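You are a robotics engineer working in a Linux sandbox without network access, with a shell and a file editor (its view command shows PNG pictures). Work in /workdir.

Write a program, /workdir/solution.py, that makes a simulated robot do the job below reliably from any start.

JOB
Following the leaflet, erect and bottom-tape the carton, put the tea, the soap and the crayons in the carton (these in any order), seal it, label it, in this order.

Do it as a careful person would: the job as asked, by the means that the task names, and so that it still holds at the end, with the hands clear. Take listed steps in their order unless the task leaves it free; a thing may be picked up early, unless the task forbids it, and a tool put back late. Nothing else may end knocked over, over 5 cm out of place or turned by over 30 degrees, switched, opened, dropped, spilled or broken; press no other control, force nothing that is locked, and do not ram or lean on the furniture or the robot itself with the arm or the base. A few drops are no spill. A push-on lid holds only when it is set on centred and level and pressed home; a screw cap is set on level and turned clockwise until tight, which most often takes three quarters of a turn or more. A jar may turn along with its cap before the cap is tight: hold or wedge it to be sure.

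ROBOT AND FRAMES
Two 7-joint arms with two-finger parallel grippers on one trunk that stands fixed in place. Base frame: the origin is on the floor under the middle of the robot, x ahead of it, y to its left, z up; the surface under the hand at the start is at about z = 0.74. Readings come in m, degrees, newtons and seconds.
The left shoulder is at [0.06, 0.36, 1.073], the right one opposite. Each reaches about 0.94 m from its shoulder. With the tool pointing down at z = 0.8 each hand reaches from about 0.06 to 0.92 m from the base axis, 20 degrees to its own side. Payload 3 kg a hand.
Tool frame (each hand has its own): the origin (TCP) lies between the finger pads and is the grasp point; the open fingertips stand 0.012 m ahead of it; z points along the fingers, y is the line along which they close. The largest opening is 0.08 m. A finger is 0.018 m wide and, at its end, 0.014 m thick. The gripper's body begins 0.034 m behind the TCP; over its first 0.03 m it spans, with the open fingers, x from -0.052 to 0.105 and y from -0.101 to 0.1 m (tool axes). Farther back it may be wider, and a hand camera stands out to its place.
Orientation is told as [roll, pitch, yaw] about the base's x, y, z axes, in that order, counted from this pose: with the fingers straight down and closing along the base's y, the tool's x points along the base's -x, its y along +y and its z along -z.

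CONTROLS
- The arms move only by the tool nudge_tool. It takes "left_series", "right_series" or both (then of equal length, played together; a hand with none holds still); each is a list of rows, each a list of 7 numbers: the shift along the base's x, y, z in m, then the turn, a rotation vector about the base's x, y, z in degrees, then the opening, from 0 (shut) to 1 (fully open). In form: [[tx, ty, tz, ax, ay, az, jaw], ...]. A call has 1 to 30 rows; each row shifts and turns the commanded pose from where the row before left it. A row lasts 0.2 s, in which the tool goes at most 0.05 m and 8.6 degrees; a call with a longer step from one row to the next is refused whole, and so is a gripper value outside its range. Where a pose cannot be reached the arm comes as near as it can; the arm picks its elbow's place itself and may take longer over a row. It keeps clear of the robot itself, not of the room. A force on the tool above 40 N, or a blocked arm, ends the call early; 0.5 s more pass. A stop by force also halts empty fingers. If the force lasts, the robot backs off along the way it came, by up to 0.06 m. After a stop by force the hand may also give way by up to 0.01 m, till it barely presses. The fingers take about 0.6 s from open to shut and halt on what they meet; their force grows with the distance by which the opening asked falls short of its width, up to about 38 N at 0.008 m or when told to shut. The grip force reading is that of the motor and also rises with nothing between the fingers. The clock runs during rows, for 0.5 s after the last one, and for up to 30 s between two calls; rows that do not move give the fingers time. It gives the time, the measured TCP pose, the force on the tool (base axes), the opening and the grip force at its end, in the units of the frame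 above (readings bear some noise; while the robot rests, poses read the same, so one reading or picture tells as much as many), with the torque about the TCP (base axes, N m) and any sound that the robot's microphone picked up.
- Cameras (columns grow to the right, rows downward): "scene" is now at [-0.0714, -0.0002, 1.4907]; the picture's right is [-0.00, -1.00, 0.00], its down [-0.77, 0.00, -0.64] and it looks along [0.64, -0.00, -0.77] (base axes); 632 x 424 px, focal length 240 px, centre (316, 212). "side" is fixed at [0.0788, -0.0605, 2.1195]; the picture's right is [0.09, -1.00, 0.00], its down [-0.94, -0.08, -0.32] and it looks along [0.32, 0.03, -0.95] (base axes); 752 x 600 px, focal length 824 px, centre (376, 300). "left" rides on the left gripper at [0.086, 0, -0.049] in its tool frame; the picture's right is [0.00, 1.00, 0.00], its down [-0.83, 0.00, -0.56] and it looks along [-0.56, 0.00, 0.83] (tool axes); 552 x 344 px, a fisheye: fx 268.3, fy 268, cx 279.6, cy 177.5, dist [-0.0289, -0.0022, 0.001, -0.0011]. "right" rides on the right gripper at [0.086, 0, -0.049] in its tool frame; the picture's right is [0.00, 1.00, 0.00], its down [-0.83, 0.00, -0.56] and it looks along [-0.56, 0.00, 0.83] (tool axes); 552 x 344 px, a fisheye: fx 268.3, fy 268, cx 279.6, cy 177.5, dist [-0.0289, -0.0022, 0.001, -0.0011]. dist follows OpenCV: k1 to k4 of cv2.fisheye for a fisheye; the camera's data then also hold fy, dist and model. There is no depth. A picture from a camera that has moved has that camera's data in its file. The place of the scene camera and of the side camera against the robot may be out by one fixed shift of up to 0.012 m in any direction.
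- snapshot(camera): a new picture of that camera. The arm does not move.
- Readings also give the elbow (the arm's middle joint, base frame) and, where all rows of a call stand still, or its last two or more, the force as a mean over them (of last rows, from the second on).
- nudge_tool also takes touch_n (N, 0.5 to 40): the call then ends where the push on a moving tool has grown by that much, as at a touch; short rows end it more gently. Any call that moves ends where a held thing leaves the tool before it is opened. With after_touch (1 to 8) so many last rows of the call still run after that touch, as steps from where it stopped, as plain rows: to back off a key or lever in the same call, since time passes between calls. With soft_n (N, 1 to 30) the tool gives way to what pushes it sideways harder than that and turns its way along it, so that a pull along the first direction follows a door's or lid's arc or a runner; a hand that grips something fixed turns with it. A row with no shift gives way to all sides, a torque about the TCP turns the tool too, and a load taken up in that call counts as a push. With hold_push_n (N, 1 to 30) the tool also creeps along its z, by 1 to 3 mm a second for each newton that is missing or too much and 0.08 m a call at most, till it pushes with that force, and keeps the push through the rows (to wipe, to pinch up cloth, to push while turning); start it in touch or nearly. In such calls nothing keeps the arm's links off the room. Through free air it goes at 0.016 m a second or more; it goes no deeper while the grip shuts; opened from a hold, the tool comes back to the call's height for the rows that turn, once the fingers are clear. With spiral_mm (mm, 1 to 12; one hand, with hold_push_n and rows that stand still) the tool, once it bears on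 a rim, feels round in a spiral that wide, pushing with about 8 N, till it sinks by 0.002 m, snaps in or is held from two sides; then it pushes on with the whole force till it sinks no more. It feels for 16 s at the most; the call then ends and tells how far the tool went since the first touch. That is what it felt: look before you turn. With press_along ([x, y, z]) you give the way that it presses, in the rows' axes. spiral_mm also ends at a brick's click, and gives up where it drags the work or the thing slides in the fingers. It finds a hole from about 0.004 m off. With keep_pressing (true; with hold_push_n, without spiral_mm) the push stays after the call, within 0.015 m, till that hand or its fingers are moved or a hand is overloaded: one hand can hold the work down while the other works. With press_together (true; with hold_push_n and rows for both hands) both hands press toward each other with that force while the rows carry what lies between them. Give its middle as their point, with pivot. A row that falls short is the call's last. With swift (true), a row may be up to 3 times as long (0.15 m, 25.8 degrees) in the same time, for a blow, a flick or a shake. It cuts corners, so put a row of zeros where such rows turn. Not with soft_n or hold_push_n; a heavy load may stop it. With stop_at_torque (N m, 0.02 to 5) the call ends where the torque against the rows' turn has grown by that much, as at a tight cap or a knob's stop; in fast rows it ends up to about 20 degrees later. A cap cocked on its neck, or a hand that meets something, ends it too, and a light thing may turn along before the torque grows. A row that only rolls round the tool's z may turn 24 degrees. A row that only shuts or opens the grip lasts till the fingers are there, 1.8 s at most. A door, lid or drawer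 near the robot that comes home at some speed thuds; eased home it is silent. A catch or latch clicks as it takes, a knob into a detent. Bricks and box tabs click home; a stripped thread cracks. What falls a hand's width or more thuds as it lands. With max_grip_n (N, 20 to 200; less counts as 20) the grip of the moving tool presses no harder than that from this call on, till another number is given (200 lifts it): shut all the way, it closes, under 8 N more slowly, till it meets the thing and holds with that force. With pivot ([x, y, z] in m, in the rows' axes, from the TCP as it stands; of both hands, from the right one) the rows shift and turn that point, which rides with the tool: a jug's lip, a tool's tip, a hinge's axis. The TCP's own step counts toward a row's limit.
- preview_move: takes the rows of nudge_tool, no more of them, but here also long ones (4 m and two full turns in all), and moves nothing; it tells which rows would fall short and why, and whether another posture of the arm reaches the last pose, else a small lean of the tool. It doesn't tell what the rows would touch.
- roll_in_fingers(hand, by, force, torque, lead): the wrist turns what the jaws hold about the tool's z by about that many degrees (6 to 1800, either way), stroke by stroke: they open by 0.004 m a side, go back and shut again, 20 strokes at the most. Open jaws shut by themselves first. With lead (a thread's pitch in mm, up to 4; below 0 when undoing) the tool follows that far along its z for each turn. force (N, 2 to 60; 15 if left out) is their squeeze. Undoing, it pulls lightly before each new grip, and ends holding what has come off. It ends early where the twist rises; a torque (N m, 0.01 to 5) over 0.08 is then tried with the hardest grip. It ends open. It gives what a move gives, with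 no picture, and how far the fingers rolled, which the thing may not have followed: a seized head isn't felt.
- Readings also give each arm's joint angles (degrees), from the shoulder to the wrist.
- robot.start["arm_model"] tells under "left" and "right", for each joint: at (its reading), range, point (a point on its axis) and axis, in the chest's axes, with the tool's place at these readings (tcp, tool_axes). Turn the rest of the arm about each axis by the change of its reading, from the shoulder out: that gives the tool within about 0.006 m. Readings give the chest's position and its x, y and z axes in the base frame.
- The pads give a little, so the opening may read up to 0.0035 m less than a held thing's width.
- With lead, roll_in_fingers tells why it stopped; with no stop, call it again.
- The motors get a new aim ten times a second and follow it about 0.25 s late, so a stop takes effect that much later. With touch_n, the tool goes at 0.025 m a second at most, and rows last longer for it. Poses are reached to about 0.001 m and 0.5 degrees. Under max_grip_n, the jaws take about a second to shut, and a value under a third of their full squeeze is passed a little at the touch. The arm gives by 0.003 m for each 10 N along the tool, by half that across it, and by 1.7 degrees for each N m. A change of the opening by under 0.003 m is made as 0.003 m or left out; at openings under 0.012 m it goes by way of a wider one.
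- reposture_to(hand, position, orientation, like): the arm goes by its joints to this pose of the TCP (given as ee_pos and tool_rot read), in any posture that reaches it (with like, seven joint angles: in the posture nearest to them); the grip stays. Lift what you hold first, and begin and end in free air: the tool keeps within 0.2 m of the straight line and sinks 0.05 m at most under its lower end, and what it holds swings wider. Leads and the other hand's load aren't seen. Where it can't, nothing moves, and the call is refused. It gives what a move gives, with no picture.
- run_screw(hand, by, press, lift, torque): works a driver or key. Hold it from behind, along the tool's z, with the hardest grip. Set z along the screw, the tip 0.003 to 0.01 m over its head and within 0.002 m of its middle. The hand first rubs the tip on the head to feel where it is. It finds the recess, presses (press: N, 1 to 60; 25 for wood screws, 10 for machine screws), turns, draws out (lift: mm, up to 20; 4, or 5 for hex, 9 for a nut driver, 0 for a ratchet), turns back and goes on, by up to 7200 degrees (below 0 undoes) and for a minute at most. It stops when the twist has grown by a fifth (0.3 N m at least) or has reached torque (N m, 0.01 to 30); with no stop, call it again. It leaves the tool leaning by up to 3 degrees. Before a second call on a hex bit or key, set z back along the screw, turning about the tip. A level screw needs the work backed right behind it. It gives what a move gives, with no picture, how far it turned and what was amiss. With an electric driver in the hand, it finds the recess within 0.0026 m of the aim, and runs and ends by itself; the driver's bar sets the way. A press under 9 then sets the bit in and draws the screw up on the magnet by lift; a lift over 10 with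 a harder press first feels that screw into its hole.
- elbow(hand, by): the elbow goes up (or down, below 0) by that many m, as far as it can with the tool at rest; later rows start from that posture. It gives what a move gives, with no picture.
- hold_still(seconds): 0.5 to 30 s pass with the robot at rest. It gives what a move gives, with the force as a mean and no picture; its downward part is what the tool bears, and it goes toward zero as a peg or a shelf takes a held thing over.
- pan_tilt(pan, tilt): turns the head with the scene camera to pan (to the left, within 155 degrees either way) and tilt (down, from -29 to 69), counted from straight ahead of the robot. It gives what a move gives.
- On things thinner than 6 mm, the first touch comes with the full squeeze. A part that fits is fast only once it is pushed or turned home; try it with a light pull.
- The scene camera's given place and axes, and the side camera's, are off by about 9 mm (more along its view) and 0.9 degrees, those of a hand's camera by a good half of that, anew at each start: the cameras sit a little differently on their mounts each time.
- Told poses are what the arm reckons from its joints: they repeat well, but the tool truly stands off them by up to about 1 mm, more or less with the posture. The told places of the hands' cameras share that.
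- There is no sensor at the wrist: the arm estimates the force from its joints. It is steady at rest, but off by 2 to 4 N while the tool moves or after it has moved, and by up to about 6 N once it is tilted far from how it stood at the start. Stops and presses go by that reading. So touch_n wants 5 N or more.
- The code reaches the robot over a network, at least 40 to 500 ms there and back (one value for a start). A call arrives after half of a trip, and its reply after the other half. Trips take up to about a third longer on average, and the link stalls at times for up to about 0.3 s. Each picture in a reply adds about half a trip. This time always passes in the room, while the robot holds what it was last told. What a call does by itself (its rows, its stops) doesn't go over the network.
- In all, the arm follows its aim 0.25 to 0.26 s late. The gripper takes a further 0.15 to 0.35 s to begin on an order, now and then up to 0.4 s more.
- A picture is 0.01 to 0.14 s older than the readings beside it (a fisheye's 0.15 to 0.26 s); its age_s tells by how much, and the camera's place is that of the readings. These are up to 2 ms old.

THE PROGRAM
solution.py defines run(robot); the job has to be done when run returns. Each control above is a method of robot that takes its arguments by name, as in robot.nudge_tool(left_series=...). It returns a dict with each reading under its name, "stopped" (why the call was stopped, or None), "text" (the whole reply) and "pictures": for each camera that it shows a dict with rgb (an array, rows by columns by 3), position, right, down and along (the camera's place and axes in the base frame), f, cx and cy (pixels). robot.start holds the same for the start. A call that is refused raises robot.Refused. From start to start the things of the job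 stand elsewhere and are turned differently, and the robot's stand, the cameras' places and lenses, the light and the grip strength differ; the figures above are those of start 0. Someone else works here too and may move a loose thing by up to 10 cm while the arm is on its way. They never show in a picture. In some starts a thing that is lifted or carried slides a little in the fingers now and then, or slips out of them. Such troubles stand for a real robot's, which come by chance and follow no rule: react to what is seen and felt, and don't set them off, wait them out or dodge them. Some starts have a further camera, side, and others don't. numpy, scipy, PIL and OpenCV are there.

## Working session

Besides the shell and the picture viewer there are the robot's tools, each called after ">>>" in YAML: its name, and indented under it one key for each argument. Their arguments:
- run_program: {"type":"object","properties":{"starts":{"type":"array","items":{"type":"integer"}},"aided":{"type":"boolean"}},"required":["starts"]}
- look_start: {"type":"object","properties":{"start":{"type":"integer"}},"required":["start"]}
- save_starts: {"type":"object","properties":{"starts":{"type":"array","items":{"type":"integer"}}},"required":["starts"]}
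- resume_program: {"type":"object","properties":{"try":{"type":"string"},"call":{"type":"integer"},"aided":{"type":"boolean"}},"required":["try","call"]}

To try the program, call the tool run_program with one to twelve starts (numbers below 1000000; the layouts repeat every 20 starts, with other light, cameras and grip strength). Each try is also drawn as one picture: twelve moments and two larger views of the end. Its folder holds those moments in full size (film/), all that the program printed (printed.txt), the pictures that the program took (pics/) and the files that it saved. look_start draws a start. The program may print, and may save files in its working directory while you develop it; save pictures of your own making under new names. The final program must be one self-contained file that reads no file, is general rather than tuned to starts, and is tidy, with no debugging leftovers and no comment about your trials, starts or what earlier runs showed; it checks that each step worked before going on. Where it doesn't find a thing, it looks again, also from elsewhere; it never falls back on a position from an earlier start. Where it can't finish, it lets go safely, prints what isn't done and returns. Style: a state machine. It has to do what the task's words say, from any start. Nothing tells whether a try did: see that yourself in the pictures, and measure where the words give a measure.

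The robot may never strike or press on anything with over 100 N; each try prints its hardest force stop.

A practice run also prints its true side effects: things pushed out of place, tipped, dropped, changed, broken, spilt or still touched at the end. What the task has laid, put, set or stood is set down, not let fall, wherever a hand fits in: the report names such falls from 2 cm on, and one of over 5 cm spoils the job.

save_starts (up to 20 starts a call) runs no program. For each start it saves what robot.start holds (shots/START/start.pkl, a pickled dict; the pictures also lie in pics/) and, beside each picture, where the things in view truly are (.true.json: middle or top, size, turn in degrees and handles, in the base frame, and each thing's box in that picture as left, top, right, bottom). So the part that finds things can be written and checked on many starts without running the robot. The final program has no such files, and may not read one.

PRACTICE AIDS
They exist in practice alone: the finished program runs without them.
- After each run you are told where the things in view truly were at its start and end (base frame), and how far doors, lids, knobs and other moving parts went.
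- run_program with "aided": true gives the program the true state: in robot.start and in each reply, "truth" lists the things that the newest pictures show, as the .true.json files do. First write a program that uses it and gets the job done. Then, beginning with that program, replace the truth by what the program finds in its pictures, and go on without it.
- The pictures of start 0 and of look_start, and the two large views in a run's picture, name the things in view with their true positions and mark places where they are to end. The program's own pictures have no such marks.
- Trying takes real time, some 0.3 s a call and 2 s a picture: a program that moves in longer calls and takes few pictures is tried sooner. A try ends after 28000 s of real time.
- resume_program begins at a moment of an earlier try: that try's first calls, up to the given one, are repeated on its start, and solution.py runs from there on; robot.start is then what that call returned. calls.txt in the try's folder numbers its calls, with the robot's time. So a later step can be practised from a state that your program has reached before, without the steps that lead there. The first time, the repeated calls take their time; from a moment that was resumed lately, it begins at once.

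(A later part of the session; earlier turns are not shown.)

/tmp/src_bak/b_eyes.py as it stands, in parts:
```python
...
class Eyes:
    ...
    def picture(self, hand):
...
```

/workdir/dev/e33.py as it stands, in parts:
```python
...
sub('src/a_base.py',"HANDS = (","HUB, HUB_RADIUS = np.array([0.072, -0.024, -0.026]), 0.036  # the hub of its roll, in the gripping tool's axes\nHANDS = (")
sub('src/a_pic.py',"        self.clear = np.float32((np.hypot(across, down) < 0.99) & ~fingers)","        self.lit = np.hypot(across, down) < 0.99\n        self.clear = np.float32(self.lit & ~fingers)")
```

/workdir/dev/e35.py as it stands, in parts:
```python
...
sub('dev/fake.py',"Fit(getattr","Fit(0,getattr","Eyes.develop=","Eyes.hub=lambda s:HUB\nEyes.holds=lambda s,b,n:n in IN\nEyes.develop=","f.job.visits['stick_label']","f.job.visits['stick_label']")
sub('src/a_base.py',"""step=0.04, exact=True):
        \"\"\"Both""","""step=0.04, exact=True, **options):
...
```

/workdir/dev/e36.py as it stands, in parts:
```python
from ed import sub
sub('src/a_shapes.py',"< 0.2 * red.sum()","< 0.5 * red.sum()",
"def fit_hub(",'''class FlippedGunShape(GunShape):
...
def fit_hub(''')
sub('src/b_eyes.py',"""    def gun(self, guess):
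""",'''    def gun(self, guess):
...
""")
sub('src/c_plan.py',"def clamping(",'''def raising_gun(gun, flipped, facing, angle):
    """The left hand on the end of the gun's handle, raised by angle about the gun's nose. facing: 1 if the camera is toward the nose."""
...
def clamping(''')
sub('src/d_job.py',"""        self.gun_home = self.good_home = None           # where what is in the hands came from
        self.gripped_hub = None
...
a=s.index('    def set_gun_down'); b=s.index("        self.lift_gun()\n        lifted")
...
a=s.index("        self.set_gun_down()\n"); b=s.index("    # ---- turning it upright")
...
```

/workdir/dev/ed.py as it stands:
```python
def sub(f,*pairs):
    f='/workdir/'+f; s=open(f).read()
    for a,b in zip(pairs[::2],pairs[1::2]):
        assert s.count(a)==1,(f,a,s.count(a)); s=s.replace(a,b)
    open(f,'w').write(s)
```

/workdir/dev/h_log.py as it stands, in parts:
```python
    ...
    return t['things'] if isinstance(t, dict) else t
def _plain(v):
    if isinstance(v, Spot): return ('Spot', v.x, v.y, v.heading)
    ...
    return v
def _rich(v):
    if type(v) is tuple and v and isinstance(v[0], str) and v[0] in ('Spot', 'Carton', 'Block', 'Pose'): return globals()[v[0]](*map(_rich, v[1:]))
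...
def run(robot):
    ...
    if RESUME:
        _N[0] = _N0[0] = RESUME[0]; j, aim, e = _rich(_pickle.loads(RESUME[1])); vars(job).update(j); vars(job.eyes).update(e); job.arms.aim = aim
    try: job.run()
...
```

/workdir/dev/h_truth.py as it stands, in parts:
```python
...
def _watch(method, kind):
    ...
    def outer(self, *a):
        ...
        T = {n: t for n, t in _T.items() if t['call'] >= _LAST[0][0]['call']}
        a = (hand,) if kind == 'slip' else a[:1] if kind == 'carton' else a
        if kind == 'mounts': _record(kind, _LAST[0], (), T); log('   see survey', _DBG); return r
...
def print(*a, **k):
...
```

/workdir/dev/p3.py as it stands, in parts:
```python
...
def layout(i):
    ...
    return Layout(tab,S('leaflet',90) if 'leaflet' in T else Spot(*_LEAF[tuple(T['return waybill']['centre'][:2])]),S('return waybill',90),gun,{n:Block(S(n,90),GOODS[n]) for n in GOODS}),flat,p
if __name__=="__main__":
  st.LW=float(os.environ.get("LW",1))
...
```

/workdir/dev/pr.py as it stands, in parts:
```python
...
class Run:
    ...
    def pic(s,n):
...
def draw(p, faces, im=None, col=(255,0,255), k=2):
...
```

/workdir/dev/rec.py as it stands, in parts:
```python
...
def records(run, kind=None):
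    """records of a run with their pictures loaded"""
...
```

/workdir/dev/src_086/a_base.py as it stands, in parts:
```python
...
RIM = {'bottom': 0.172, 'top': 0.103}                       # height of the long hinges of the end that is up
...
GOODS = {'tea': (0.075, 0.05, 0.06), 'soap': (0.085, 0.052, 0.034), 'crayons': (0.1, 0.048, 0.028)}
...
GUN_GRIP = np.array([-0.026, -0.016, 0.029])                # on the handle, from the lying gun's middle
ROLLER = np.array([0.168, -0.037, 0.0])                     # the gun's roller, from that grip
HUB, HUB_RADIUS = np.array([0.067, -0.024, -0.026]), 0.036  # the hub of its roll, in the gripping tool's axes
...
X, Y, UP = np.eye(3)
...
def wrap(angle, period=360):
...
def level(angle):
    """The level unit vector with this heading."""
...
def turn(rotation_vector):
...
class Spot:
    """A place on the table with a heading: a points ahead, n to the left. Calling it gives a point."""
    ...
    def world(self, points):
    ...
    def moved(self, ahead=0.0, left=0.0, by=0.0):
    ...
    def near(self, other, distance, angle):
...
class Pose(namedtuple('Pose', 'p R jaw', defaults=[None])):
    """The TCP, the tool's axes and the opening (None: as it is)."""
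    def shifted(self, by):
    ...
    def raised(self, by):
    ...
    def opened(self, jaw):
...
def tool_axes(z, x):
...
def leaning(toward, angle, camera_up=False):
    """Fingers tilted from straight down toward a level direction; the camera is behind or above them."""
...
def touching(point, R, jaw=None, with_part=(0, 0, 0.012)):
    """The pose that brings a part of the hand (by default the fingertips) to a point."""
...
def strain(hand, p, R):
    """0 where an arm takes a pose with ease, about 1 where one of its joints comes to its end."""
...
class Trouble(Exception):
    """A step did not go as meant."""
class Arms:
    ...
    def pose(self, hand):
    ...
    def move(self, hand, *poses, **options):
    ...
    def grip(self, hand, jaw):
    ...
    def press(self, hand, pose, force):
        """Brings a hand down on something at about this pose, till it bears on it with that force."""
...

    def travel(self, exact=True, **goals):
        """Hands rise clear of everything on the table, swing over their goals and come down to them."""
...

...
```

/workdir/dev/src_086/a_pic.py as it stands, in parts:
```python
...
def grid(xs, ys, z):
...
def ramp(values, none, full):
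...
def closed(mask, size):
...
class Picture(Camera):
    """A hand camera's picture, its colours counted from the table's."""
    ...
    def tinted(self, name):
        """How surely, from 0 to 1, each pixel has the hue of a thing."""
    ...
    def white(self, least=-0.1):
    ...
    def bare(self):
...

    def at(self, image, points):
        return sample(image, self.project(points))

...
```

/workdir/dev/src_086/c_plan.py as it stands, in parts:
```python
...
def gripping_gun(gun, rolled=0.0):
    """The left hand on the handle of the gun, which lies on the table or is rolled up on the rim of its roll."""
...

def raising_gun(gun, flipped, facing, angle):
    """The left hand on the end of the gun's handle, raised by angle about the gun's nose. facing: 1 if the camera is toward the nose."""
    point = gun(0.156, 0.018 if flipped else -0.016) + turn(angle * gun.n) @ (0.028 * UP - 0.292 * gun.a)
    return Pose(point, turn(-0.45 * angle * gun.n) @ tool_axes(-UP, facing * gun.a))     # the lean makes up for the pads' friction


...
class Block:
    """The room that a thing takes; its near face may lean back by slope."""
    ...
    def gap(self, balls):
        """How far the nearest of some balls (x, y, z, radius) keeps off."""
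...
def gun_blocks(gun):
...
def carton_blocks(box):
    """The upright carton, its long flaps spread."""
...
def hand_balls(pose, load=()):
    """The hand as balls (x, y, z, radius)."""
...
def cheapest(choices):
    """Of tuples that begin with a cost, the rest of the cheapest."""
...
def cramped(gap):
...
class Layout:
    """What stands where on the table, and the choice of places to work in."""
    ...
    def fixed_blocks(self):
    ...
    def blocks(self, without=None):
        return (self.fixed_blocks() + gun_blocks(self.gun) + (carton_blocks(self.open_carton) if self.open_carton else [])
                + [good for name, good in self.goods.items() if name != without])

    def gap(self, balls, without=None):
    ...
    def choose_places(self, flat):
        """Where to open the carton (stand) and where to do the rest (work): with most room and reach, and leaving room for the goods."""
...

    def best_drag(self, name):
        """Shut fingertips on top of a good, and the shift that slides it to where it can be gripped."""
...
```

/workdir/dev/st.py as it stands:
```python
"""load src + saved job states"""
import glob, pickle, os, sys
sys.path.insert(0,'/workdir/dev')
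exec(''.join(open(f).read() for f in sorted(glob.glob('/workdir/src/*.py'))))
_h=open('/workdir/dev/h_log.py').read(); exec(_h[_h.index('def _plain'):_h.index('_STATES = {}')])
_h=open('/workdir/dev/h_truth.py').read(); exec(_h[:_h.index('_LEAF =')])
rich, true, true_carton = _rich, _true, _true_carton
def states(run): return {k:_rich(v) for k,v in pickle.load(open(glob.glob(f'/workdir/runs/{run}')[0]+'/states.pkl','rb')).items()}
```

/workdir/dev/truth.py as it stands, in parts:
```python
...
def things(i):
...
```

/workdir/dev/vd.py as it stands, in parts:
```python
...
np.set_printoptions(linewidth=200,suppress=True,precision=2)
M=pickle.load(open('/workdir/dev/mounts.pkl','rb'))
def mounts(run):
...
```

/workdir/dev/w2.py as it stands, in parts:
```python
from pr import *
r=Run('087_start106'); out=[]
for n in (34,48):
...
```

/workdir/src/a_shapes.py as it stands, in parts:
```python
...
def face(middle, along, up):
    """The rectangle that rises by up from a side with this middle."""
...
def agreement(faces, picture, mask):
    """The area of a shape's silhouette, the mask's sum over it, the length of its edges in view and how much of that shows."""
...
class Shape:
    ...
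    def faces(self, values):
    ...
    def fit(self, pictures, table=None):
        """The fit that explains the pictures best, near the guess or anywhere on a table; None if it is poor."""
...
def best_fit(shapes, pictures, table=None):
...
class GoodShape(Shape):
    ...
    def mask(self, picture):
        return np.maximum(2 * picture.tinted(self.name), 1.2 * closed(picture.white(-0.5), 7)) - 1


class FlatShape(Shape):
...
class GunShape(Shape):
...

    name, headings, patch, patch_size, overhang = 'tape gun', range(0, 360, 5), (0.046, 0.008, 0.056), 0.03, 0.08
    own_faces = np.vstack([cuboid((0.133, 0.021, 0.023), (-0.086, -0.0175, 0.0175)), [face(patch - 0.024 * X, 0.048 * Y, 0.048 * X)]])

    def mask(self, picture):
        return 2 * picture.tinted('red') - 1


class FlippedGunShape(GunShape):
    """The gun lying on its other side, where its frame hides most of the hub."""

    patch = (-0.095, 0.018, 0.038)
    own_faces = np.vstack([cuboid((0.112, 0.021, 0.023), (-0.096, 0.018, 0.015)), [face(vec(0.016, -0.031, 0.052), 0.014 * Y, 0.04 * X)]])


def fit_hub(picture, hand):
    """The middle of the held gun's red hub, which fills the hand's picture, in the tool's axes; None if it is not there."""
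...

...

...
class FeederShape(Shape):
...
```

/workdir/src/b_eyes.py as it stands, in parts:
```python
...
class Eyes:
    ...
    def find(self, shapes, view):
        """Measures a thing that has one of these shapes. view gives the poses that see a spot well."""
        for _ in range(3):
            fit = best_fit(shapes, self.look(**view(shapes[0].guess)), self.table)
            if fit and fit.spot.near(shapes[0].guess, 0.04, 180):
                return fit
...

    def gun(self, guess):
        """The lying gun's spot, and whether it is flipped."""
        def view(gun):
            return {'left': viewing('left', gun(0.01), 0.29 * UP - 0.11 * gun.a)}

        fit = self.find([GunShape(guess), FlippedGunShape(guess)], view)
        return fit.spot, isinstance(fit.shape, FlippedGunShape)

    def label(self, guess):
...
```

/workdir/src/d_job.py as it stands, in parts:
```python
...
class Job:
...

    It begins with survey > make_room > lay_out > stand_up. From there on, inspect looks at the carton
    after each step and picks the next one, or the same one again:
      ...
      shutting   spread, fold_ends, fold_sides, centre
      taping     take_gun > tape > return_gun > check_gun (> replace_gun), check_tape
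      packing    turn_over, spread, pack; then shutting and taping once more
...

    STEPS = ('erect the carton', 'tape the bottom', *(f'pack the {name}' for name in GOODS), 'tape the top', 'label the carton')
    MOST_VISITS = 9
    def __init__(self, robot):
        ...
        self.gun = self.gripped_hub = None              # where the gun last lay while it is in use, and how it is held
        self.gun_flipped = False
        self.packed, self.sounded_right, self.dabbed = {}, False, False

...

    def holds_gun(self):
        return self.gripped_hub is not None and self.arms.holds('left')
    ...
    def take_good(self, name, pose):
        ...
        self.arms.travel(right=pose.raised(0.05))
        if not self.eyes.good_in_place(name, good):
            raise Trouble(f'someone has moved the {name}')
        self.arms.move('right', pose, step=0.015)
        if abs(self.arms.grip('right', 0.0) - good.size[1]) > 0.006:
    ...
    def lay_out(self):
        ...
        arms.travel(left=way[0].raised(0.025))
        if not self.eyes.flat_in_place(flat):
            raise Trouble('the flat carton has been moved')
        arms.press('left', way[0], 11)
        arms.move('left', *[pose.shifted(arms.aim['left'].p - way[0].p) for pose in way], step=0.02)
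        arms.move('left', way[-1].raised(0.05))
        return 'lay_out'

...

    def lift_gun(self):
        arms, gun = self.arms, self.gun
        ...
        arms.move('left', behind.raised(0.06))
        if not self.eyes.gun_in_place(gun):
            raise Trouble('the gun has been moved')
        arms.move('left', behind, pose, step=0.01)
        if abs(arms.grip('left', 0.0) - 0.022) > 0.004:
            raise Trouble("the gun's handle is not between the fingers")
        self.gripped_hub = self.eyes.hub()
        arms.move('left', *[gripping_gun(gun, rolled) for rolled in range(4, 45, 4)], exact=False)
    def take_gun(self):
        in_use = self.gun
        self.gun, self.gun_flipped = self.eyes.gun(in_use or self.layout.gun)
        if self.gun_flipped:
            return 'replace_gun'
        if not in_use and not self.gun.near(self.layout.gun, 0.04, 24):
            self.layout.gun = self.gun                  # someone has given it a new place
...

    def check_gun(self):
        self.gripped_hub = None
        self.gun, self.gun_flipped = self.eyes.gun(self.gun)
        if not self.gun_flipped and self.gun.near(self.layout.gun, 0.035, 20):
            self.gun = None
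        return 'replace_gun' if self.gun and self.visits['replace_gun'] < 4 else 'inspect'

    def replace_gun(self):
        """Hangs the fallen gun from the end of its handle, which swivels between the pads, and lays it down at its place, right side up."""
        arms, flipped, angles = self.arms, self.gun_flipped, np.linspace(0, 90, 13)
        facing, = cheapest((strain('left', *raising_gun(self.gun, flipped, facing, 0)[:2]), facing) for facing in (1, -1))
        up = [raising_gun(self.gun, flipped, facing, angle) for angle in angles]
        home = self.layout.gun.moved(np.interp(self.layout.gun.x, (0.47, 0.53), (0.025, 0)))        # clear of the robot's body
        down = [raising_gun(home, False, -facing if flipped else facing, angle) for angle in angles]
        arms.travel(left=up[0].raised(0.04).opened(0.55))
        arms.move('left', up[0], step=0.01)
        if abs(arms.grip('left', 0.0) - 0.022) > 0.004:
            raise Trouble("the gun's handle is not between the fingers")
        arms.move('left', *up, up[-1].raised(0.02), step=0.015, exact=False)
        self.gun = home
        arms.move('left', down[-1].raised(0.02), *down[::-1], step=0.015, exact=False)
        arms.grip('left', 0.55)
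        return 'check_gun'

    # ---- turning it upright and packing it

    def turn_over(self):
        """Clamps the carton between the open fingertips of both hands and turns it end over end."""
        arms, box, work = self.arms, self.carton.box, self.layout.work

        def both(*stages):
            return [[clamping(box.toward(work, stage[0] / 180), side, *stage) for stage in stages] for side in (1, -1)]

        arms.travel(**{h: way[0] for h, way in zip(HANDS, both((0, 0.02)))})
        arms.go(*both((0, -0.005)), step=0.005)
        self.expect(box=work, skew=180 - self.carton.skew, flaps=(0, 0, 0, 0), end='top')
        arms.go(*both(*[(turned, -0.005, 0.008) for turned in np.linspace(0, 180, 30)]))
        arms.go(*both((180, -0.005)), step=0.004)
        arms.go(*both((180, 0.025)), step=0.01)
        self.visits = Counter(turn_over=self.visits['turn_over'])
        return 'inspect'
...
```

View /tmp/a.png

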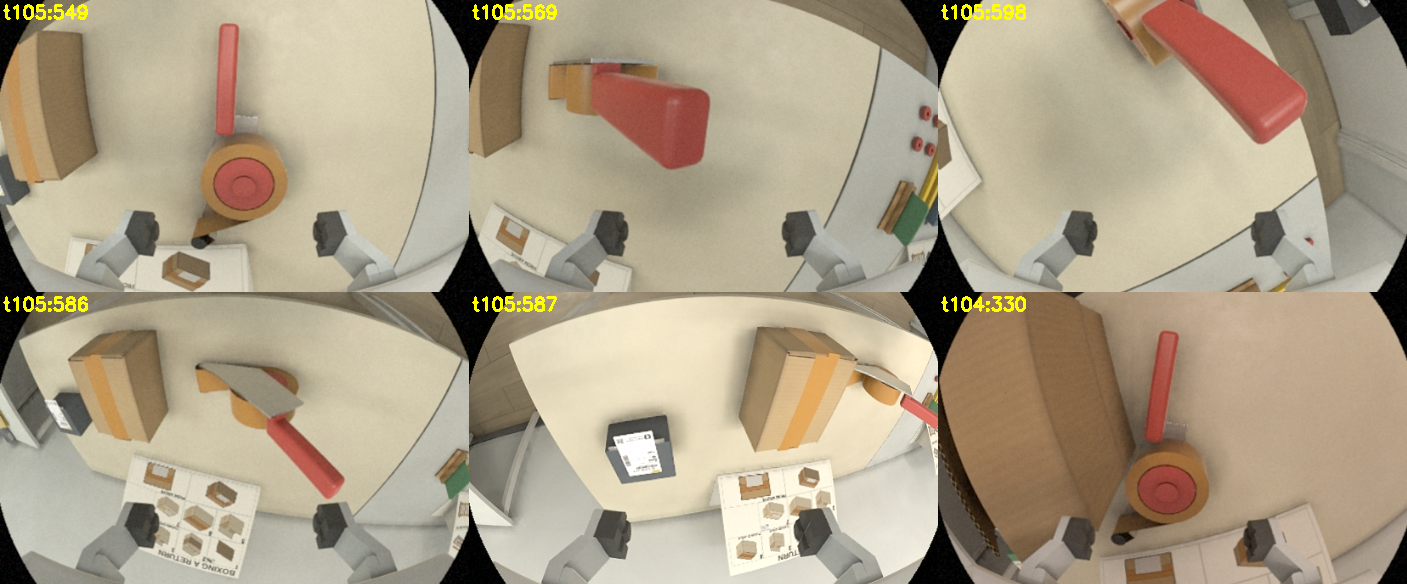

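```bash
cd /workdir; cat > dev/mk.py <<'EOF'
"""states.pkl for plain runs"""
from pr import *
h=open('/workdir/dev/h_log.py').read(); exec(h[h.index('def _plain'):h.index('def _rich')])
def state(name, calls, carton, done, **more):
    r=Run(name); P=[r.pic(n) for n in r.first]; place=lambda s:s.fit(P,r.table).spot
    goods={n:Block(place(GoodShape(n,s)),s) for n,s in GOODS.items()}
    L=Layout(r.table,place(LeafletShape()),place(FeederShape()),place(GunShape()),goods); flat=place(FlatShape()); L.choose_places(flat)
    packed={n:L.goods.pop(n) for n in GOODS if f'pack the {n}' in done}
    for n,s in more.pop('goods',{}).items(): L.goods[n].spot=s
    print(name,L.gun,L.work,L.leaflet.spot)
    out={}
    for c,st in calls.items():
        j=dict(state=st,visits=Counter(),done=set(done),layout=L,flat=None if carton else flat,carton=carton,before=None,gun=L.gun if carton else None,packed=packed,**more)
        out[c]=({k:_plain(v) for k,v in j.items()},None,dict(mounts=r.mounts,colours=r.colours,table=_plain(r.table)))
    pickle.dump(out,open(r.d+'/states.pkl','wb'))
if __name__=='__main__':
    state('087_start104',{277:'check_gun'},Carton(Spot(0.506,0.118,-13),89,(88,88,52,51),'bottom'),['erect the carton'],goods=dict(tea=Spot(0.751,-0.22,0),soap=Spot(0.449,-0.24,0)))
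    state('087_start105',{487:'check_gun',511:'check_gun',757:'check_gun'},Carton(Spot(0.508,0.03,-4),92.6,SEALED,'top'),Job.STEPS[:5],sounded_right=True)
    state('087_start106',{25:'make_room'},None,[])
EOF
python3 - <<'EOF'
import sys; sys.path.insert(0,'/workdir/dev')
from ed import sub
sub('dev/h_log.py', "job.arms.aim = aim", "job.arms.aim = aim or job.arms.aim")
EOF
cd dev; OMP_NUM_THREADS=1 python3 mk.py; cd ..; ls runs/087_start105/film; grep -h "see gun.*True" runs/08[0-6]*/log.txt | grep -E "[0-9] True" | head; grep -l -E "see gun.*[0-9] True" runs/*/log.txt
```

```text
087_start104 (0.649, 0.635) heading 2.8 (0.510, 0.140) heading -10.0 (0.909, 0.180) heading -2.2
087_start105 (0.583, 0.456) heading 10.0 (0.520, 0.050) heading -5.0 (0.924, 0.131) heading 0.0
087_start106 (0.457, 0.443) heading -1.0 (0.440, 0.130) heading -20.0 (0.790, 0.084) heading -3.2
00_0s.png
01_62s.png
02_112s.png
03_165s.png
04_239s.png
05_340s.png
06_530s.png
07_736s.png
08_909s.png
09_1069s.png
10_1317s.png
11_1530s.png
   see gun  502 470 62 True ERR 1.5 5.0 0.6 (-0.25, 0.22, -556, False) (0.8, 0.72, 6608, True)
   see gun  539 482 171 True ERR -5.0 2.1 -0.2 (-0.19, 0.27, -516, False) (0.77, 0.75, 4679, True)
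   see gun  635 435 -24 True err 1.2 -1.5 0.1 (0.12, 0.3, 297, False) (0.83, 0.58, 4484, True) (-0.0, 0.55, 3026, False) (0.81, 0.75, 6510, True)
   see gun  509 437 68 True err 0.5 0.9 -0.4 (-0.03, 0.05, -298, False) (0.74, 0.58, 4585, True) (-0.08, 0.06, -766, False) (0.66, 0.73, 6341, True)
   see gun  496 437 70 True err 1.4 2.6 0.0 (-0.06, 0.05, -717, False) (0.55, 0.69, 4939, True) (-0.08, 0.53, 2560, False) (0.72, 0.74, 6626, True) (-0.07, 0.05, -775, False) (0.66, 0.72, 6332, True)
runs/083_start63/log.txt
runs/084_start66/log.txt
runs/086_start85/log.txt
```

```bash
cd /workdir; cat > dev/w4.py <<'EOF'
from vd import *
out=[]
for run in ('084_start66','086_start85','083_start63'):
  for r in records(run,'gun'):
    if r['result'][1]: out.append(cv2.resize(np.uint8(255*(r['pics'][0]['rgb'][:,110:450]/255)**0.7),None,fx=1.1,fy=1.1)[...,::-1])
f=cv2.imread('/workdir/runs/087_start105/film/09_1069s.png'); print(f.shape)
out=out[:3]+[cv2.resize(f[70:240,90:260],out[0].shape[1::-1],interpolation=cv2.INTER_CUBIC)]
cv2.imwrite('/tmp/a.png',np.hstack(out))
EOF
cd dev; OMP_NUM_THREADS=1 python3 w4.py; cd ..; bash L 086_start85 575 660 | cut -c1-170 | grep -E "replace_gun|see gun|!!" 
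```

```text
(400, 640, 3)
   see gun  509 437 68 True err 0.5 0.9 -0.4 (-0.03, 0.05, -298, False) (0.74, 0.58, 4585, True) (-0.08, 0.06, -766, False) (0.66, 0.73, 6341, True)
== replace_gun @585
586 replace_gun+7 t1163 L F2,1,-1 w79.7 
587 replace_gun+7 repos t1168 L F2,1,0 w79.7 R F-1,1,-1 w79.8 
588 replace_gun+7 t1170 L F0,0,0 w43.7 
589 replace_gun+8 t1172 L F1,0,0 w43.7 
590 replace_gun+9 t1174 L F0,-1,0 w22.0 
591 replace_gun+11 t1176 L F1,0,-2 w0.0 stopped in row 8 (left hand): the held thing left the tool; the commanded pose is now the measured one
!! replace_gun: stopped in row 8 (left hand): the held thing left the tool; the commanded pose is now the measured one
   see gun  496 437 70 True err 1.4 2.6 0.0 (-0.06, 0.05, -717, False) (0.55, 0.69, 4939, True) (-0.08, 0.53, 2560, False) (0.72, 0.74, 6626, True) (-0.07, 0.05, -775, Fa
== replace_gun @611
612 replace_gun+7 t1213 L F1,0,-1 w80.0 
613 replace_gun+7 repos t1217 L F1,1,0 w80.0 R F-1,0,-2 w79.8 
614 replace_gun+7 t1220 L F2,0,0 w44.0 
615 replace_gun+8 t1222 L F0,1,0 w44.0 
616 replace_gun+9 t1224 L F0,-1,0 w22.0 
617 replace_gun+11 t1231 L F-1,0,-7 w21.8 
618 replace_gun+11 t1233 L F0,-1,-3 w0.0 stopped in row 8 (left hand): the held thing left the tool; the commanded pose is now the measured one
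!! replace_gun: stopped in row 8 (left hand): the held thing left the tool; the commanded pose is now the measured one
   see gun  544 643 35 False err -1.8 -2.2 -0.1 (0.8, 0.2, 673, False) (0.86, 0.58, 3806, True) (0.78, 0.62, 8299, True) (0.5, 0.71, 5616, True)
== replace_gun @632
633 replace_gun+7 t1258 L F1,-1,-1 w80.0 
634 replace_gun+7 repos t1264 L F1,0,-1 w80.0 R F0,-1,-1 w79.8 
635 replace_gun+7 t1266 L F1,0,-1 w44.0 
636 replace_gun+8 t1267 L F2,1,-1 w44.0 
637 replace_gun+9 t1269 L F2,1,-1 w22.0 
638 replace_gun+11 t1276 L F-2,0,-6 w22.0 
639 replace_gun+11 t1279 L F-2,0,-6 w21.8 
640 replace_gun+13 t1285 L F0,2,1 w22.0 
641 replace_gun+13 t1292 L F-1,-1,4 w21.8 
642 replace_gun+14 t1293 L F0,0,-1 w43.9 
   see gun  593 453 10 False err 0.5 -0.3 0.2 (0.85, 0.7, 9480, True) (0.86, 0.81, 6690, True)
```

View /tmp/a.png

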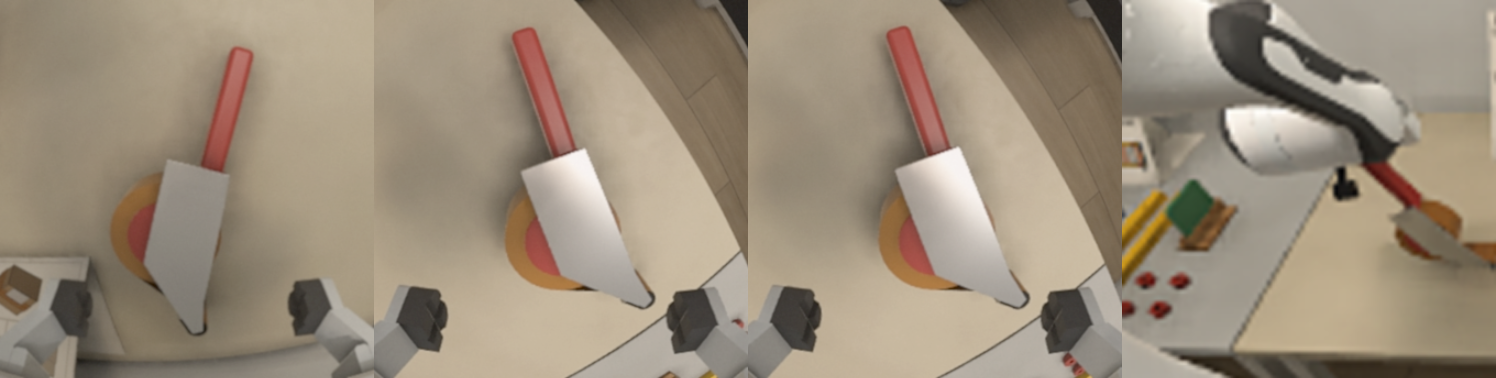

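```bash
cd /workdir; cat dev/rec.py; cat > dev/w5.py <<'EOF'
from pr import *
np.set_printoptions(precision=2,suppress=True,linewidth=200)
r=Run('087_start106'); p=r.pic(34); s=Spot(0.306,-0.112,11)
for a in (-0.06,-0.033,-0.022,-0.012,0.022,0.033,0.06):
    print(a,*[p.at(p.colour,s(a,n,0.06)[None])[0] for n in (-0.02,0,0.02,0.045)])
b=p.colour[...,2][p.bare()>0.5]; print(np.percentile(b,(5,25,50,75,95,99)))
EOF
cd dev; OMP_NUM_THREADS=1 python3 w5.py
```

```text
import pickle, glob, json, numpy as np, cv2
from PIL import Image
def records(run, kind=None):
    """records of a run with their pictures loaded"""
    out = []
    for d in sorted(glob.glob(f'/workdir/runs/{run}')):
        try: R = pickle.load(open(d + '/rec.pkl', 'rb'))
        except FileNotFoundError: continue
        files = {c: [(f, np.array(json.load(open(f))['position'])) for f in sorted(glob.glob(d + f'/pics/*_{c}.json'), key=lambda f: int(f.split('/')[-1].split('_')[0])) if "/000_" not in f] for c in ('left', 'right', 'scene')}
        at = {c: 0 for c in files}; seen = {}
        for r in R:
            for p in r['pics']:
                c = p['camera']
                if p['call'] not in seen:
                    while np.abs(files[c][at[c]][1] - p.get('told', p)['position']).max() > 1e-3: at[c] += 1
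                    seen[p['call']] = files[c][at[c]][0][:-4] + 'png'; at[c] += 1
                p['file'] = seen[p['call']]
            r['run'] = d.split('/')[-1]
            if kind in (None, r['kind']):
                for p in r['pics']:
                    p['rgb'] = np.array(Image.open(p['file']).convert('RGB'))
                    for k in ('position', 'right', 'down', 'along', 'dist'): p[k] = np.array(p.get(k, 0))
                out.append(r)
    return out
-0.06 [-0.01 -0.02  0.08] [-0.02 -0.03 -0.15] [ 0.02  0.02 -1.23] [ 0.06  0.05 -0.88]
-0.033 [-0.28 -0.04  0.05] [-0.27 -0.04  0.05] [-0.29 -0.02  0.01] [-0.01 -0.    0.06]
-0.022 [-0.18 -0.12  0.29] [-0.2  -0.09  0.2 ] [-0.22 -0.07  0.13] [-0.   -0.01  0.04]
-0.012 [-0.07 -0.16  0.6 ] [-0.07 -0.18  0.63] [-0.07 -0.17  0.61] [-0.01 -0.02  0.06]
0.022 [-0.08 -0.04  0.36] [-0.06 -0.05  0.46] [-0.16 -0.02  0.14] [ 0.   -0.02  0.03]
0.033 [-0.08 -0.04  0.37] [-0.06 -0.04  0.42] [-0.19  0.02  0.09] [ 0.   -0.01  0.03]
0.06 [-0.   -0.01  0.04] [-0.01 -0.01  0.03] [-0.   -0.01  0.03] [ 0.01 -0.02 -0.28]
[-0.58 -0.18 -0.09  0.02  0.06  0.09]
```

```bash
cd /workdir; python3 - <<'EOF'
import sys; sys.path.insert(0,'dev')
from ed import sub
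sub('src/a_pic.py', """    def at(self, image, points):
""", """    def glare(self):
        \"\"\"Where a lamp's reflection has washed the colour out of a glossy face.\"\"\"
        lightness = self.colour[..., 2] - 1.5 * np.clip(self.colour[..., 0], -0.25, 0)
        return ramp(lightness - np.percentile(np.r_[lightness[self.bare() > 0.5], 0], 85), 0.15, 0.25)

    def at(self, image, points):
""")
sub('src/a_shapes.py', """        return np.maximum(2 * picture.tinted(self.name), 1.2 * closed(picture.white(-0.5), 7)) - 1
""", """        pale = np.maximum(picture.white(-0.5), picture.glare())
        return np.maximum(2 * picture.tinted(self.name), 1.2 * closed(pale, 7)) - 1

    def plausible(self, values, pictures):
        \"\"\"Some of it shows its own colour.\"\"\"
        area, coloured, _, _ = np.sum([agreement(self.faces(values), p, p.tinted(self.name)) for p in pictures], 0)
        return coloured > 0.1 * area
""")
EOF
cat dev/st.py | head -20; cat > dev/w6.py <<'EOF'
import sys
from pr import *
from rec import records
import time
bad=0; E=[]; t0=time.time(); cov=[]
for run in sys.argv[1:]:
  for d in sorted(glob.glob('/workdir/runs/'+run)):
    name=d.split('/')[-1]; R=Run(name)
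    for r in records(name,'good')+records(name,'inplace'):
        P=[Picture(p,R.mounts[p['camera']],R.colours[p['camera']]) for p in r['pics']]; n=r['args'][0]; g=Spot(*r['args'][1][1][1:])
        if n not in r['T']: continue
        t=r['T'][n]; true=Spot(*t['centre'][:2],t['yaw']+90)
        if r['kind']=='good':
            old=Spot(*r['result'][1][1:]); f=best_fit([GoodShape(n,s,g) for s in permutations(GOODS[n]) if s[0]>s[1]],P,R.table)
            if not f: print(name,n,'NONE'); continue
            e=[np.linalg.norm(s.origin-true.origin)*1000 for s in (old,f.spot)]; E.append(e); cov.append(f.shape.dbg[:2])
            if e[1]>e[0]+1.5 or f.shape.size!=r['result'][2]: print(name,n,np.round(e,1),f.shape.size,r['result'][2])
        else:
            sh=GoodShape(n,r['args'][1][2],g); f=sh.fit(P); ok=bool(f and f.spot.near(g,0.008,6))
            if ok!=r['result']: print(name,n,'inplace',ok,r['result'],sh.dbg)
            if ok: cov.append(sh.dbg[:2])
print(len(E),np.mean(E,0),np.max(E,0),np.min(cov,0),time.time()-t0)
EOF
cd dev; export OMP_NUM_THREADS=1; python3 w2.py; (python3 w6.py '086_*' > /tmp/o1 2>&1 & python3 w6.py '084_*' > /tmp/o2 2>&1; wait; cat /tmp/o1 /tmp/o2)
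```

```text
"""load src + saved job states"""
import glob, pickle, os, sys
sys.path.insert(0,'/workdir/dev')
exec(''.join(open(f).read() for f in sorted(glob.glob('/workdir/src/*.py'))))
_h=open('/workdir/dev/h_log.py').read(); exec(_h[_h.index('def _plain'):_h.index('_STATES = {}')])
_h=open('/workdir/dev/h_truth.py').read(); exec(_h[:_h.index('_LEAF =')])
rich, true, true_carton = _rich, _true, _true_carton
def states(run): return {k:_rich(v) for k,v in pickle.load(open(glob.glob(f'/workdir/runs/{run}')[0]+'/states.pkl','rb')).items()}
34 (0.075, 0.05, 0.06) (0.31, 0.72, 5200) [ 0.306 -0.112 10.5  ] True
34 (0.075, 0.06, 0.05) (0.26, 0.48, 3099) [ 0.304 -0.105 10.688] True
34 (0.06, 0.05, 0.075) (0.09, 0.55, 2535) [ 0.319 -0.123 99.375] True
48 (0.075, 0.05, 0.06) (0.31, 0.71, 5102) [ 3.06000e-01 -1.12000e-01  1.89938e+02] True
48 (0.075, 0.06, 0.05) (0.25, 0.48, 3040) [ 0.304 -0.105 10.875] True
48 (0.06, 0.05, 0.075) (0.22, 0.34, 1631) [ 3.12000e-01 -1.16000e-01  1.90438e+02] False
69 [0.741109   0.74252369] [2.23606798 2.23606798] [0.34 0.39] 184.68939900398254
084_start94 tea inplace True False (0.44, 0.73, 13817)
084_start94 tea inplace True False (0.48, 0.71, 14201)
084_start94 tea inplace True False (0.47, 0.73, 14309)
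084_start94 tea inplace True False (0.46, 0.72, 14059)
084_start94 tea inplace True False (0.47, 0.73, 14303)
084_start94 tea inplace True False (0.46, 0.73, 14056)
084_start94 tea inplace True False (0.47, 0.72, 14286)
084_start94 tea inplace True False (0.46, 0.7, 13781)
084_start94 tea inplace True False (0.46, 0.73, 14196)
67 [0.69514236 0.68953041] [1.60078106 1.60078106] [0.31 0.4 ] 183.91737723350525
```

```bash
cd /workdir; python3 - <<'EOF'
import sys; sys.path.insert(0,'dev')
from ed import sub
sub('src/a_base.py', """ROLLER = np""", """GUN_ROLL = np.array([0.046, 0.008, 0.057])                  # on top of its roll, likewise
ROLLER = np""")
sub('src/a_shapes.py', """    name, headings, patch, patch_size, overhang = 'tape gun', range(0, 360, 5), (0.046, 0.008, 0.056), 0.03, 0.08
""", """    name, lie, headings, patch, patch_size, overhang = 'tape gun', 'hub up', range(0, 360, 5), GUN_ROLL - 0.001 * UP, 0.03, 0.08
""", """        return 2 * picture.tinted('red') - 1

""", """        return 2 * picture.tinted('red') - 1

    def rank(self, values, pictures):
        \"\"\"The handle looks much the same however the gun lies; the hub tells.\"\"\"
        hub = self.faces(values)[-1]
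        return 1 if max(p.at(p.tinted('red'), (hub + hub.mean(0)) / 2).mean() for p in pictures) > 0.4 else -1

""", """    patch = (-0.095, 0.018, 0.038)
""", """    lie, patch = 'hub down', (-0.095, 0.018, 0.038)
""", """def fit_hub(""", """class StandingGunShape(GunShape):
    \"\"\"The handle of the gun that stands on edge, about its roll; the hub faces left.\"\"\"

    lie, headings, tries = 'on edge', range(0, 360, 10), 4
    PITCHES = (20, -52, 172)                            # on roll and handle, on roll and roller, on roller and handle

    def __init__(self, guess, pitch):
        super().__init__(guess)
        self.own_faces = (self.own_faces[:-1] - GUN_ROLL * (1, 1, 0.5)) @ turn(90 * X) @ turn(pitch * Y) + 0.055 * UP
        self.patch = self.own_faces.mean((0, 1))

    def rank(self, values, pictures):
        \"\"\"The roll tells which end of the handle is which.\"\"\"
        roll = Spot(*values).world(grid((-0.03, 0, 0.03), (-0.01, 0.01), 0.07))
        return 0 if max(p.at(p.tinted('tape'), roll).mean() for p in pictures) > 0.3 else -2


def fit_hub(""")
sub('src/b_eyes.py', """        for _ in range(3):
            fit = best_fit(shapes, self.look(**view(shapes[0].guess)), self.table)
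""", """        for aside in (0, 0, 0.08, -0.08):               # glare may spoil one view
            poses = {h: pose.shifted(aside * pose.R[:, 1]).raised(abs(aside) / 2) for h, pose in view(shapes[0].guess).items()}
            fit = best_fit(shapes, self.look(**poses), self.table)
""", """    def gun(self, guess):
        \"\"\"The lying gun's spot, and whether it is flipped.\"\"\"
        def view(gun):
            return {'left': viewing('left', gun(0.01), 0.29 * UP - 0.11 * gun.a)}

        fit = self.find([GunShape(guess), FlippedGunShape(guess)], view)
        return fit.spot, isinstance(fit.shape, FlippedGunShape)
""", """    def gun(self, guess, height=0.29):
        \"\"\"The gun's spot, and how it lies.\"\"\"
        def view(gun):
            return {'left': viewing('left', gun(0.01), height * UP - 0.11 * gun.a)}

        standing = [StandingGunShape(guess, pitch) for pitch in StandingGunShape.PITCHES]
        fit = self.find([GunShape(guess), FlippedGunShape(guess), *standing], view)
        return fit.spot, fit.shape.lie
""")
sub('src/c_plan.py', """def raising_gun(gun, flipped, facing, angle):
    \"\"\"The left hand on the end of the gun's handle, raised by angle about the gun's nose. facing: 1 if the camera is toward the nose.\"\"\"
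    point = gun(0.156, 0.018 if flipped else -0.016) + turn(angle * gun.n) @ (0.028 * UP - 0.292 * gun.a)
    return Pose(point, turn(-0.45 * angle * gun.n) @ tool_axes(-UP, facing * gun.a))     # the lean makes up for the pads' friction
""", """def raising_gun(nose, facing, angle):
    \"\"\"The left hand on the end of the gun's handle, raised by angle about the gun's nose. facing: 1 if the camera is toward the nose.\"\"\"
    point = nose(up=0.012 * ramp(angle, 56, 90)) + turn(angle * nose.n) @ (0.028 * UP - 0.292 * nose.a)
    return Pose(point, turn(-min(0.7 * angle, 40) * nose.n) @ tool_axes(-UP, facing * nose.a))     # the lean keeps the nose ahead


def on_gun(point, yaw, lean):
    \"\"\"The left fingertips on top of the lying gun.\"\"\"
    return touching(point, leaning(level(yaw), lean), 0.5, (0.008 * np.sign(lean), 0, 0.012))


def tipping_gun(gun, yaw, lean):
    \"\"\"The way of the shut left fingertips that push the standing gun over by the top of its roll.\"\"\"
    R = turn(lean * -gun.a) @ leaning(level(yaw), 0)
    return [touching(gun(0, left, height), R, 0.0) for left, height in ((0.06, 0.088), (0.035, 0.088), (-0.025, 0.098))]
""", """    def best_drag(self, name):""", """    def way_cost(self, carton, way):
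        \"\"\"How cramped and strained the left hand is when it comes down to a way and follows it.\"\"\"
        balls = np.vstack([hand_balls(pose) for pose in way + [way[0].raised(by) for by in (0.05, 0.1, 0.15)]])
        room = min(self.gap(balls, 'gun'), Block(carton.box, (0.21, 0.15, RIM[carton.end] + 0.05)).gap(balls))
        return cramped(2 * room) + cramped(2 * room + 0.01) ** 4 + 0.5 * max(strain('left', pose.p, pose.R) for pose in way) ** 4

    def gun_slide(self, carton, gun):
        \"\"\"The way that slides the fallen gun to its place and turns it there as far as the wrist allows.\"\"\"
        start, end, needed = gun(*GUN_ROLL), self.gun(*GUN_ROLL), wrap(self.gun.heading - gun.heading)
        choices = []
        for yaw, lean, by in product(range(-180, 121, 15), (0, -20, -40, 20), (needed, needed / 2, 0)):
            if -200 < yaw + by < 130:
                way = [on_gun(start, yaw, lean)] + [on_gun(end, yaw + part, lean) for part in np.linspace(0, by, 7)]
                choices.append((self.way_cost(carton, way[:1] + way[1::3]) + abs(needed - by) / 200 + abs(lean) / 400, way))
        return cheapest(choices)[0]

    def best_drag(self, name):""", """        return (self.fixed_blocks() + gun_blocks(self.gun) + (carton_blocks(self.open_carton) if self.open_carton else [])
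                + [good for name, good in self.goods.items() if name != without])
""", """        return (self.fixed_blocks() + gun_blocks(self.gun) + (carton_blocks(self.open_carton) if self.open_carton else [])
                + [good for name, good in self.goods.items() if name != without])
""", """        room = min(self.gap(balls, 'gun'), Block(carton.box, (0.21, 0.15, RIM[carton.end] + 0.05)).gap(balls))
""", """        room = min(block.gap(balls) for block in self.fixed_blocks() + [Block(carton.box, (0.21, 0.15, RIM[carton.end] + 0.05))])
""")
s=open('src/d_job.py').read()
a=s.index('    def check_gun(self):'); b=s.index('    # ---- turning it upright')
s=s[:a]+'''    def check_gun(self):
        self.gripped_hub = None
        self.gun, lie = self.eyes.gun(self.gun, 0.34)   # from above the handle, should that stand up
        if lie == 'hub up' and self.gun.near(self.layout.gun, 0.035, 20):
            self.gun = None
            return 'inspect'
        if lie == 'on edge':
            return 'tip_gun'
        return 'flip_gun' if lie == 'hub down' and self.gun.near(self.layout.gun, 0.08, 60) else 'slide_gun'

    def tip_gun(self):
        ways = [tipping_gun(self.gun, yaw, lean) for yaw, lean in product(range(-180, 121, 15), (55, 35))]
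        way = min(ways, key=lambda way: self.layout.way_cost(self.carton, way) + (way[0].R[:, 0] @ self.gun.a) ** 2)
        self.arms.travel(left=way[0])
        self.arms.move('left', *way, step=0.006)
        return 'check_gun'

    def slide_gun(self):
        arms, way = self.arms, self.layout.gun_slide(self.carton, self.gun)
        arms.travel(left=way[0].raised(0.03))
        arms.slide('left', way, 12)
        self.gun = self.layout.gun
        return 'check_gun'

    def flip_gun(self):
        """Hangs the gun from the end of its handle, which swivels between the pads, and trails it down on its other side."""
        arms, nose, landing = self.arms, self.gun.moved(0.156, 0.018), Spot(0.66, self.layout.gun.y, 0)
        facing = min((1, -1), key=lambda facing: strain('left', *raising_gun(nose, facing, 0)[:2]))
        up = [raising_gun(nose, facing, angle) for angle in np.linspace(0, 90, 13)]
        down = [raising_gun(landing.moved(angle / 1000), -facing, angle) for angle in (90, *range(56, -1, -8))]
        arms.travel(left=up[0].raised(0.04).opened(0.55))
        arms.move('left', up[0], step=0.01)
        self.grip_handle()
        arms.move('left', *up, up[-1].raised(0.01), step=0.015, exact=False)
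        self.gun = landing.moved(-0.156, 0.016)
        arms.move('left', down[0].raised(0.01), *down, step=0.015, exact=False)
        arms.grip('left', 0.55)
        return 'check_gun'

'''+s[b:]
open('src/d_job.py','w').write(s)
sub('src/d_job.py', """        if abs(arms.grip('left', 0.0) - 0.022) > 0.004:
            raise Trouble("the gun's handle is not between the fingers")
        self.gripped_hub""", """        self.grip_handle()
        self.gripped_hub""", """    def lift_gun(self):""", """    def grip_handle(self):
        if abs(self.arms.grip('left', 0.0) - 0.022) > 0.004:
            raise Trouble("the gun's handle is not between the fingers")

    def lift_gun(self):""",
"""        in_use = self.gun
        self.gun, self.gun_flipped = self.eyes.gun(in_use or self.layout.gun)
        if self.gun_flipped:
            return 'replace_gun'
        if not in_use and""", """        in_use = self.gun
        self.gun, lie = self.eyes.gun(in_use or self.layout.gun)
        if lie != 'hub up' or self.layout.room_beside(self.carton, [gripping_gun(self.gun, rolled) for rolled in (0, 44)]) < 0:
            raise Trouble('the gun cannot be taken up as it lies')
        if not in_use and""",
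"        self.gun_flipped = False\n", "        self.doubted = None                             # the spot of a thing that the last look before a grip did not find\n",
"""        arms.press('left', way[0], 11)
        arms.move('left', *[pose.shifted(arms.aim['left'].p - way[0].p) for pose in way], step=0.02)
        arms.move('left', way[-1].raised(0.05))
""", """        arms.slide('left', way, 11)
""",
"""        if not self.eyes.good_in_place(name, good):
            raise Trouble(f'someone has moved the {name}')
""", """        self.confirm(name, good.spot, self.eyes.good_in_place(name, good))
""", """        if not self.eyes.flat_in_place(flat):
            raise Trouble('the flat carton has been moved')
""", """        self.confirm('flat carton', flat, self.eyes.flat_in_place(flat))
""", """        if not self.eyes.gun_in_place(gun):
            raise Trouble('the gun has been moved')
""", """        self.confirm('tape gun', gun, self.eyes.gun_in_place(gun))
""", """    def holds_gun(self):""", """    def confirm(self, name, spot, in_place):
        \"\"\"Ends the step if the last look before a grip misses the thing, unless it has just been measured there anew.\"\"\"
        doubted, self.doubted = self.doubted, None
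        if not in_place and not (doubted and doubted.near(spot, 0.005, 180)):
            self.doubted = spot
            raise Trouble(f'someone has moved the {name}')

    def holds_gun(self):""", "(> replace_gun), check_tape", "(> tip_gun, slide_gun, flip_gun if it fell), check_tape")
sub('src/a_base.py', """    def travel(self""", """    def slide(self, hand, way, force):
        \"\"\"Presses the fingertips on a thing and takes it along a way over the table.\"\"\"
        self.press(hand, way[0], force)
        self.move(hand, *[pose.shifted(self.aim[hand].p - way[0].p) for pose in way], step=0.02)
        self.move(hand, way[-1].raised(0.05))

    def travel(self""")
sub('src/c_plan.py', """    def way_cost(self, carton, way):
        \"\"\"How cramped and strained the left hand is when it comes down to a way and follows it.\"\"\"
        balls = np.vstack([hand_balls(pose) for pose in way + [way[0].raised(by) for by in (0.05, 0.1, 0.15)]])
        room = min(block.gap(balls) for block in self.fixed_blocks() + [Block(carton.box, (0.21, 0.15, RIM[carton.end] + 0.05))])
        return cramped(2 * room) + cramped(2 * room + 0.01) ** 4 + 0.5""", """    def room_beside(self, carton, way):
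        \"\"\"How far a hand that comes down to a way and follows it keeps off the shut carton and the fixed things.\"\"\"
        balls = np.vstack([hand_balls(pose) for pose in way + [way[0].raised(by) for by in (0.05, 0.1, 0.15)]])
        return min(block.gap(balls) for block in self.fixed_blocks() + [Block(carton.box, (0.21, 0.15, RIM[carton.end] + 0.05))])

    def way_cost(self, carton, way):
        return 2 * cramped(2 * self.room_beside(carton, way)) + 0.5""")
sub('dev/h_truth.py', "a[:1] if kind == 'carton' else a", "a[:1] if kind in ('carton', 'gun') else a")
EOF
cat > dev/w7.py <<'EOF'
from pr import *
from rec import records
import time
out=[]
def go(P,guess,table,tag):
    t=time.time(); S=[GunShape(guess),FlippedGunShape(guess)]+[StandingGunShape(guess,p) for p in StandingGunShape.PITCHES]
    F=[s.fit(P,table) for s in S]; f=max(filter(None,F),key=lambda f:(f.rank,f.score),default=None)
    print(tag,f and (F.index(f),f.spot),[(*s.dbg,x and x.rank) for s,x in zip(S,F)],round(time.time()-t,1))
    if f: out.append(cv2.resize(draw(P[0],f.shape.faces(f.shape.best)),None,fx=0.35,fy=0.35,interpolation=cv2.INTER_AREA))
r=Run('087_start105'); g=Spot(0.584,0.454,10)
for ns in ([549],[569],[574,575],[586,587],[612],[641],[646],[657],[617,618],[688]): go([r.pic(n) for n in ns],g,r.table,ns)
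for run in ('084_start66','086_start85'):
    R=Run(run)
    for x in records(run,'gun'):
        if x['result'][1]: 
            P=[Picture(p,R.mounts['left'],R.colours['left']) for p in x['pics']]; P[0].rgb=x['pics'][0]['rgb']; go(P,Spot(*x['result'][0][1:]),R.table,run)
out=out[:12]; n=4; out+=[out[0]*0]*(-len(out)%n)
cv2.imwrite('/tmp/a.png',np.vstack([np.hstack(out[i:i+n]) for i in range(0,len(out),n)])[...,::-1])
EOF
cd dev; OMP_NUM_THREADS=1 python3 w7.py
```

```text
[549] (0, (0.640, 0.353) heading -9.9) [(0.88, 0.67, 8710, 1), (0.89, 0.77, 5921, -1), (0.69, 0.61, 5394, 0), (0.27, 0.19, 931, None), (0.82, 0.8, 6644, 0)] 2.8
[569] (3, (0.508, 0.334) heading -87.0) [(0.4, 0.13, 669, None), (0.74, 0.27, 2464, None), (0.95, 0.19, 2792, None), (0.84, 0.36, 10691, -2), (0.99, 0.11, 1816, None)] 2.7
[574, 575] (3, (0.507, 0.341) heading -88.8) [(-0.99, 0.1, -187, None), (-0.17, 0.09, -1288, None), (-0.99, 0.07, -230, None), (0.7, 0.34, 1380, 0), (0.0, 0.0, 0, None)] 5.8
[586, 587] (3, (0.514, 0.336) heading -78.6) [(0.5, 0.28, 1177, None), (0.48, 0.23, 365, None), (0.53, 0.36, 1677, -2), (0.85, 0.44, 5866, 0), (0.49, 0.23, 517, None)] 5.8
[612] None [(0.52, 0.07, 658, None), (0.74, 0.26, 2312, None), (0.93, 0.24, 3138, None), (0.48, 0.18, 4730, None), (1.0, 0.1, 1749, None)] 2.7
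[641] (0, (0.456, 0.469) heading 103.0) [(0.9, 0.33, 5294, 1), (0.87, 0.34, 3154, -1), (0.87, 0.38, 4214, -2), (0.84, 0.41, 15544, 0), (0.86, 0.39, 3871, -2)] 2.9
[646] (4, (0.505, 0.397) heading 90.0) [(0.3, 0.2, 523, None), (0.63, 0.33, 1931, -1), (0.8, 0.28, 2088, None), (0.0, 0.0, 0, None), (0.73, 0.39, 2477, 0)] 2.7
[657] (4, (0.508, 0.388) heading 91.5) [(0.11, 0.2, 153, None), (0.71, 0.49, 3890, -1), (0.66, 0.4, 3422, -2), (0.03, 0.31, 72, None), (0.85, 0.46, 3948, 0)] 2.9
[617, 618] (3, (0.507, 0.339) heading -89.5) [(-0.99, 0.08, -241, None), (-0.76, 0.05, -1317, None), (0.0, 0.0, 0, None), (0.72, 0.33, 1384, 0), (-0.99, 0.12, -147, None)] 5.7
[688] (1, (0.495, 0.400) heading -88.0) [(0.47, 0.11, 978, None), (0.95, 0.47, 3501, -1), (0.89, 0.42, 3974, -2), (0.23, 0.4, 1920, None), (0.95, 0.48, 4027, -2)] 2.8
084_start66 (1, (0.635, 0.435) heading -23.9) [(-0.0, 0.53, 2851, None), (0.81, 0.75, 6510, 1), (0.41, 0.49, 3451, None), (0.0, 0.0, 0, None), (0.64, 0.67, 4987, -2)] 2.9
086_start85 (1, (0.509, 0.437) heading 67.6) [(-0.08, 0.06, -766, None), (0.66, 0.73, 6341, 1), (0.25, 0.48, 3016, None), (0.0, 0.0, 0, None), (0.44, 0.63, 4460, None)] 2.8
086_start85 (1, (0.496, 0.437) heading 70.0) [(-0.07, 0.05, -775, None), (0.66, 0.72, 6332, 1), (0.24, 0.49, 3135, None), (0.0, 0.0, 0, None), (0.45, 0.65, 4628, None)] 2.6
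```

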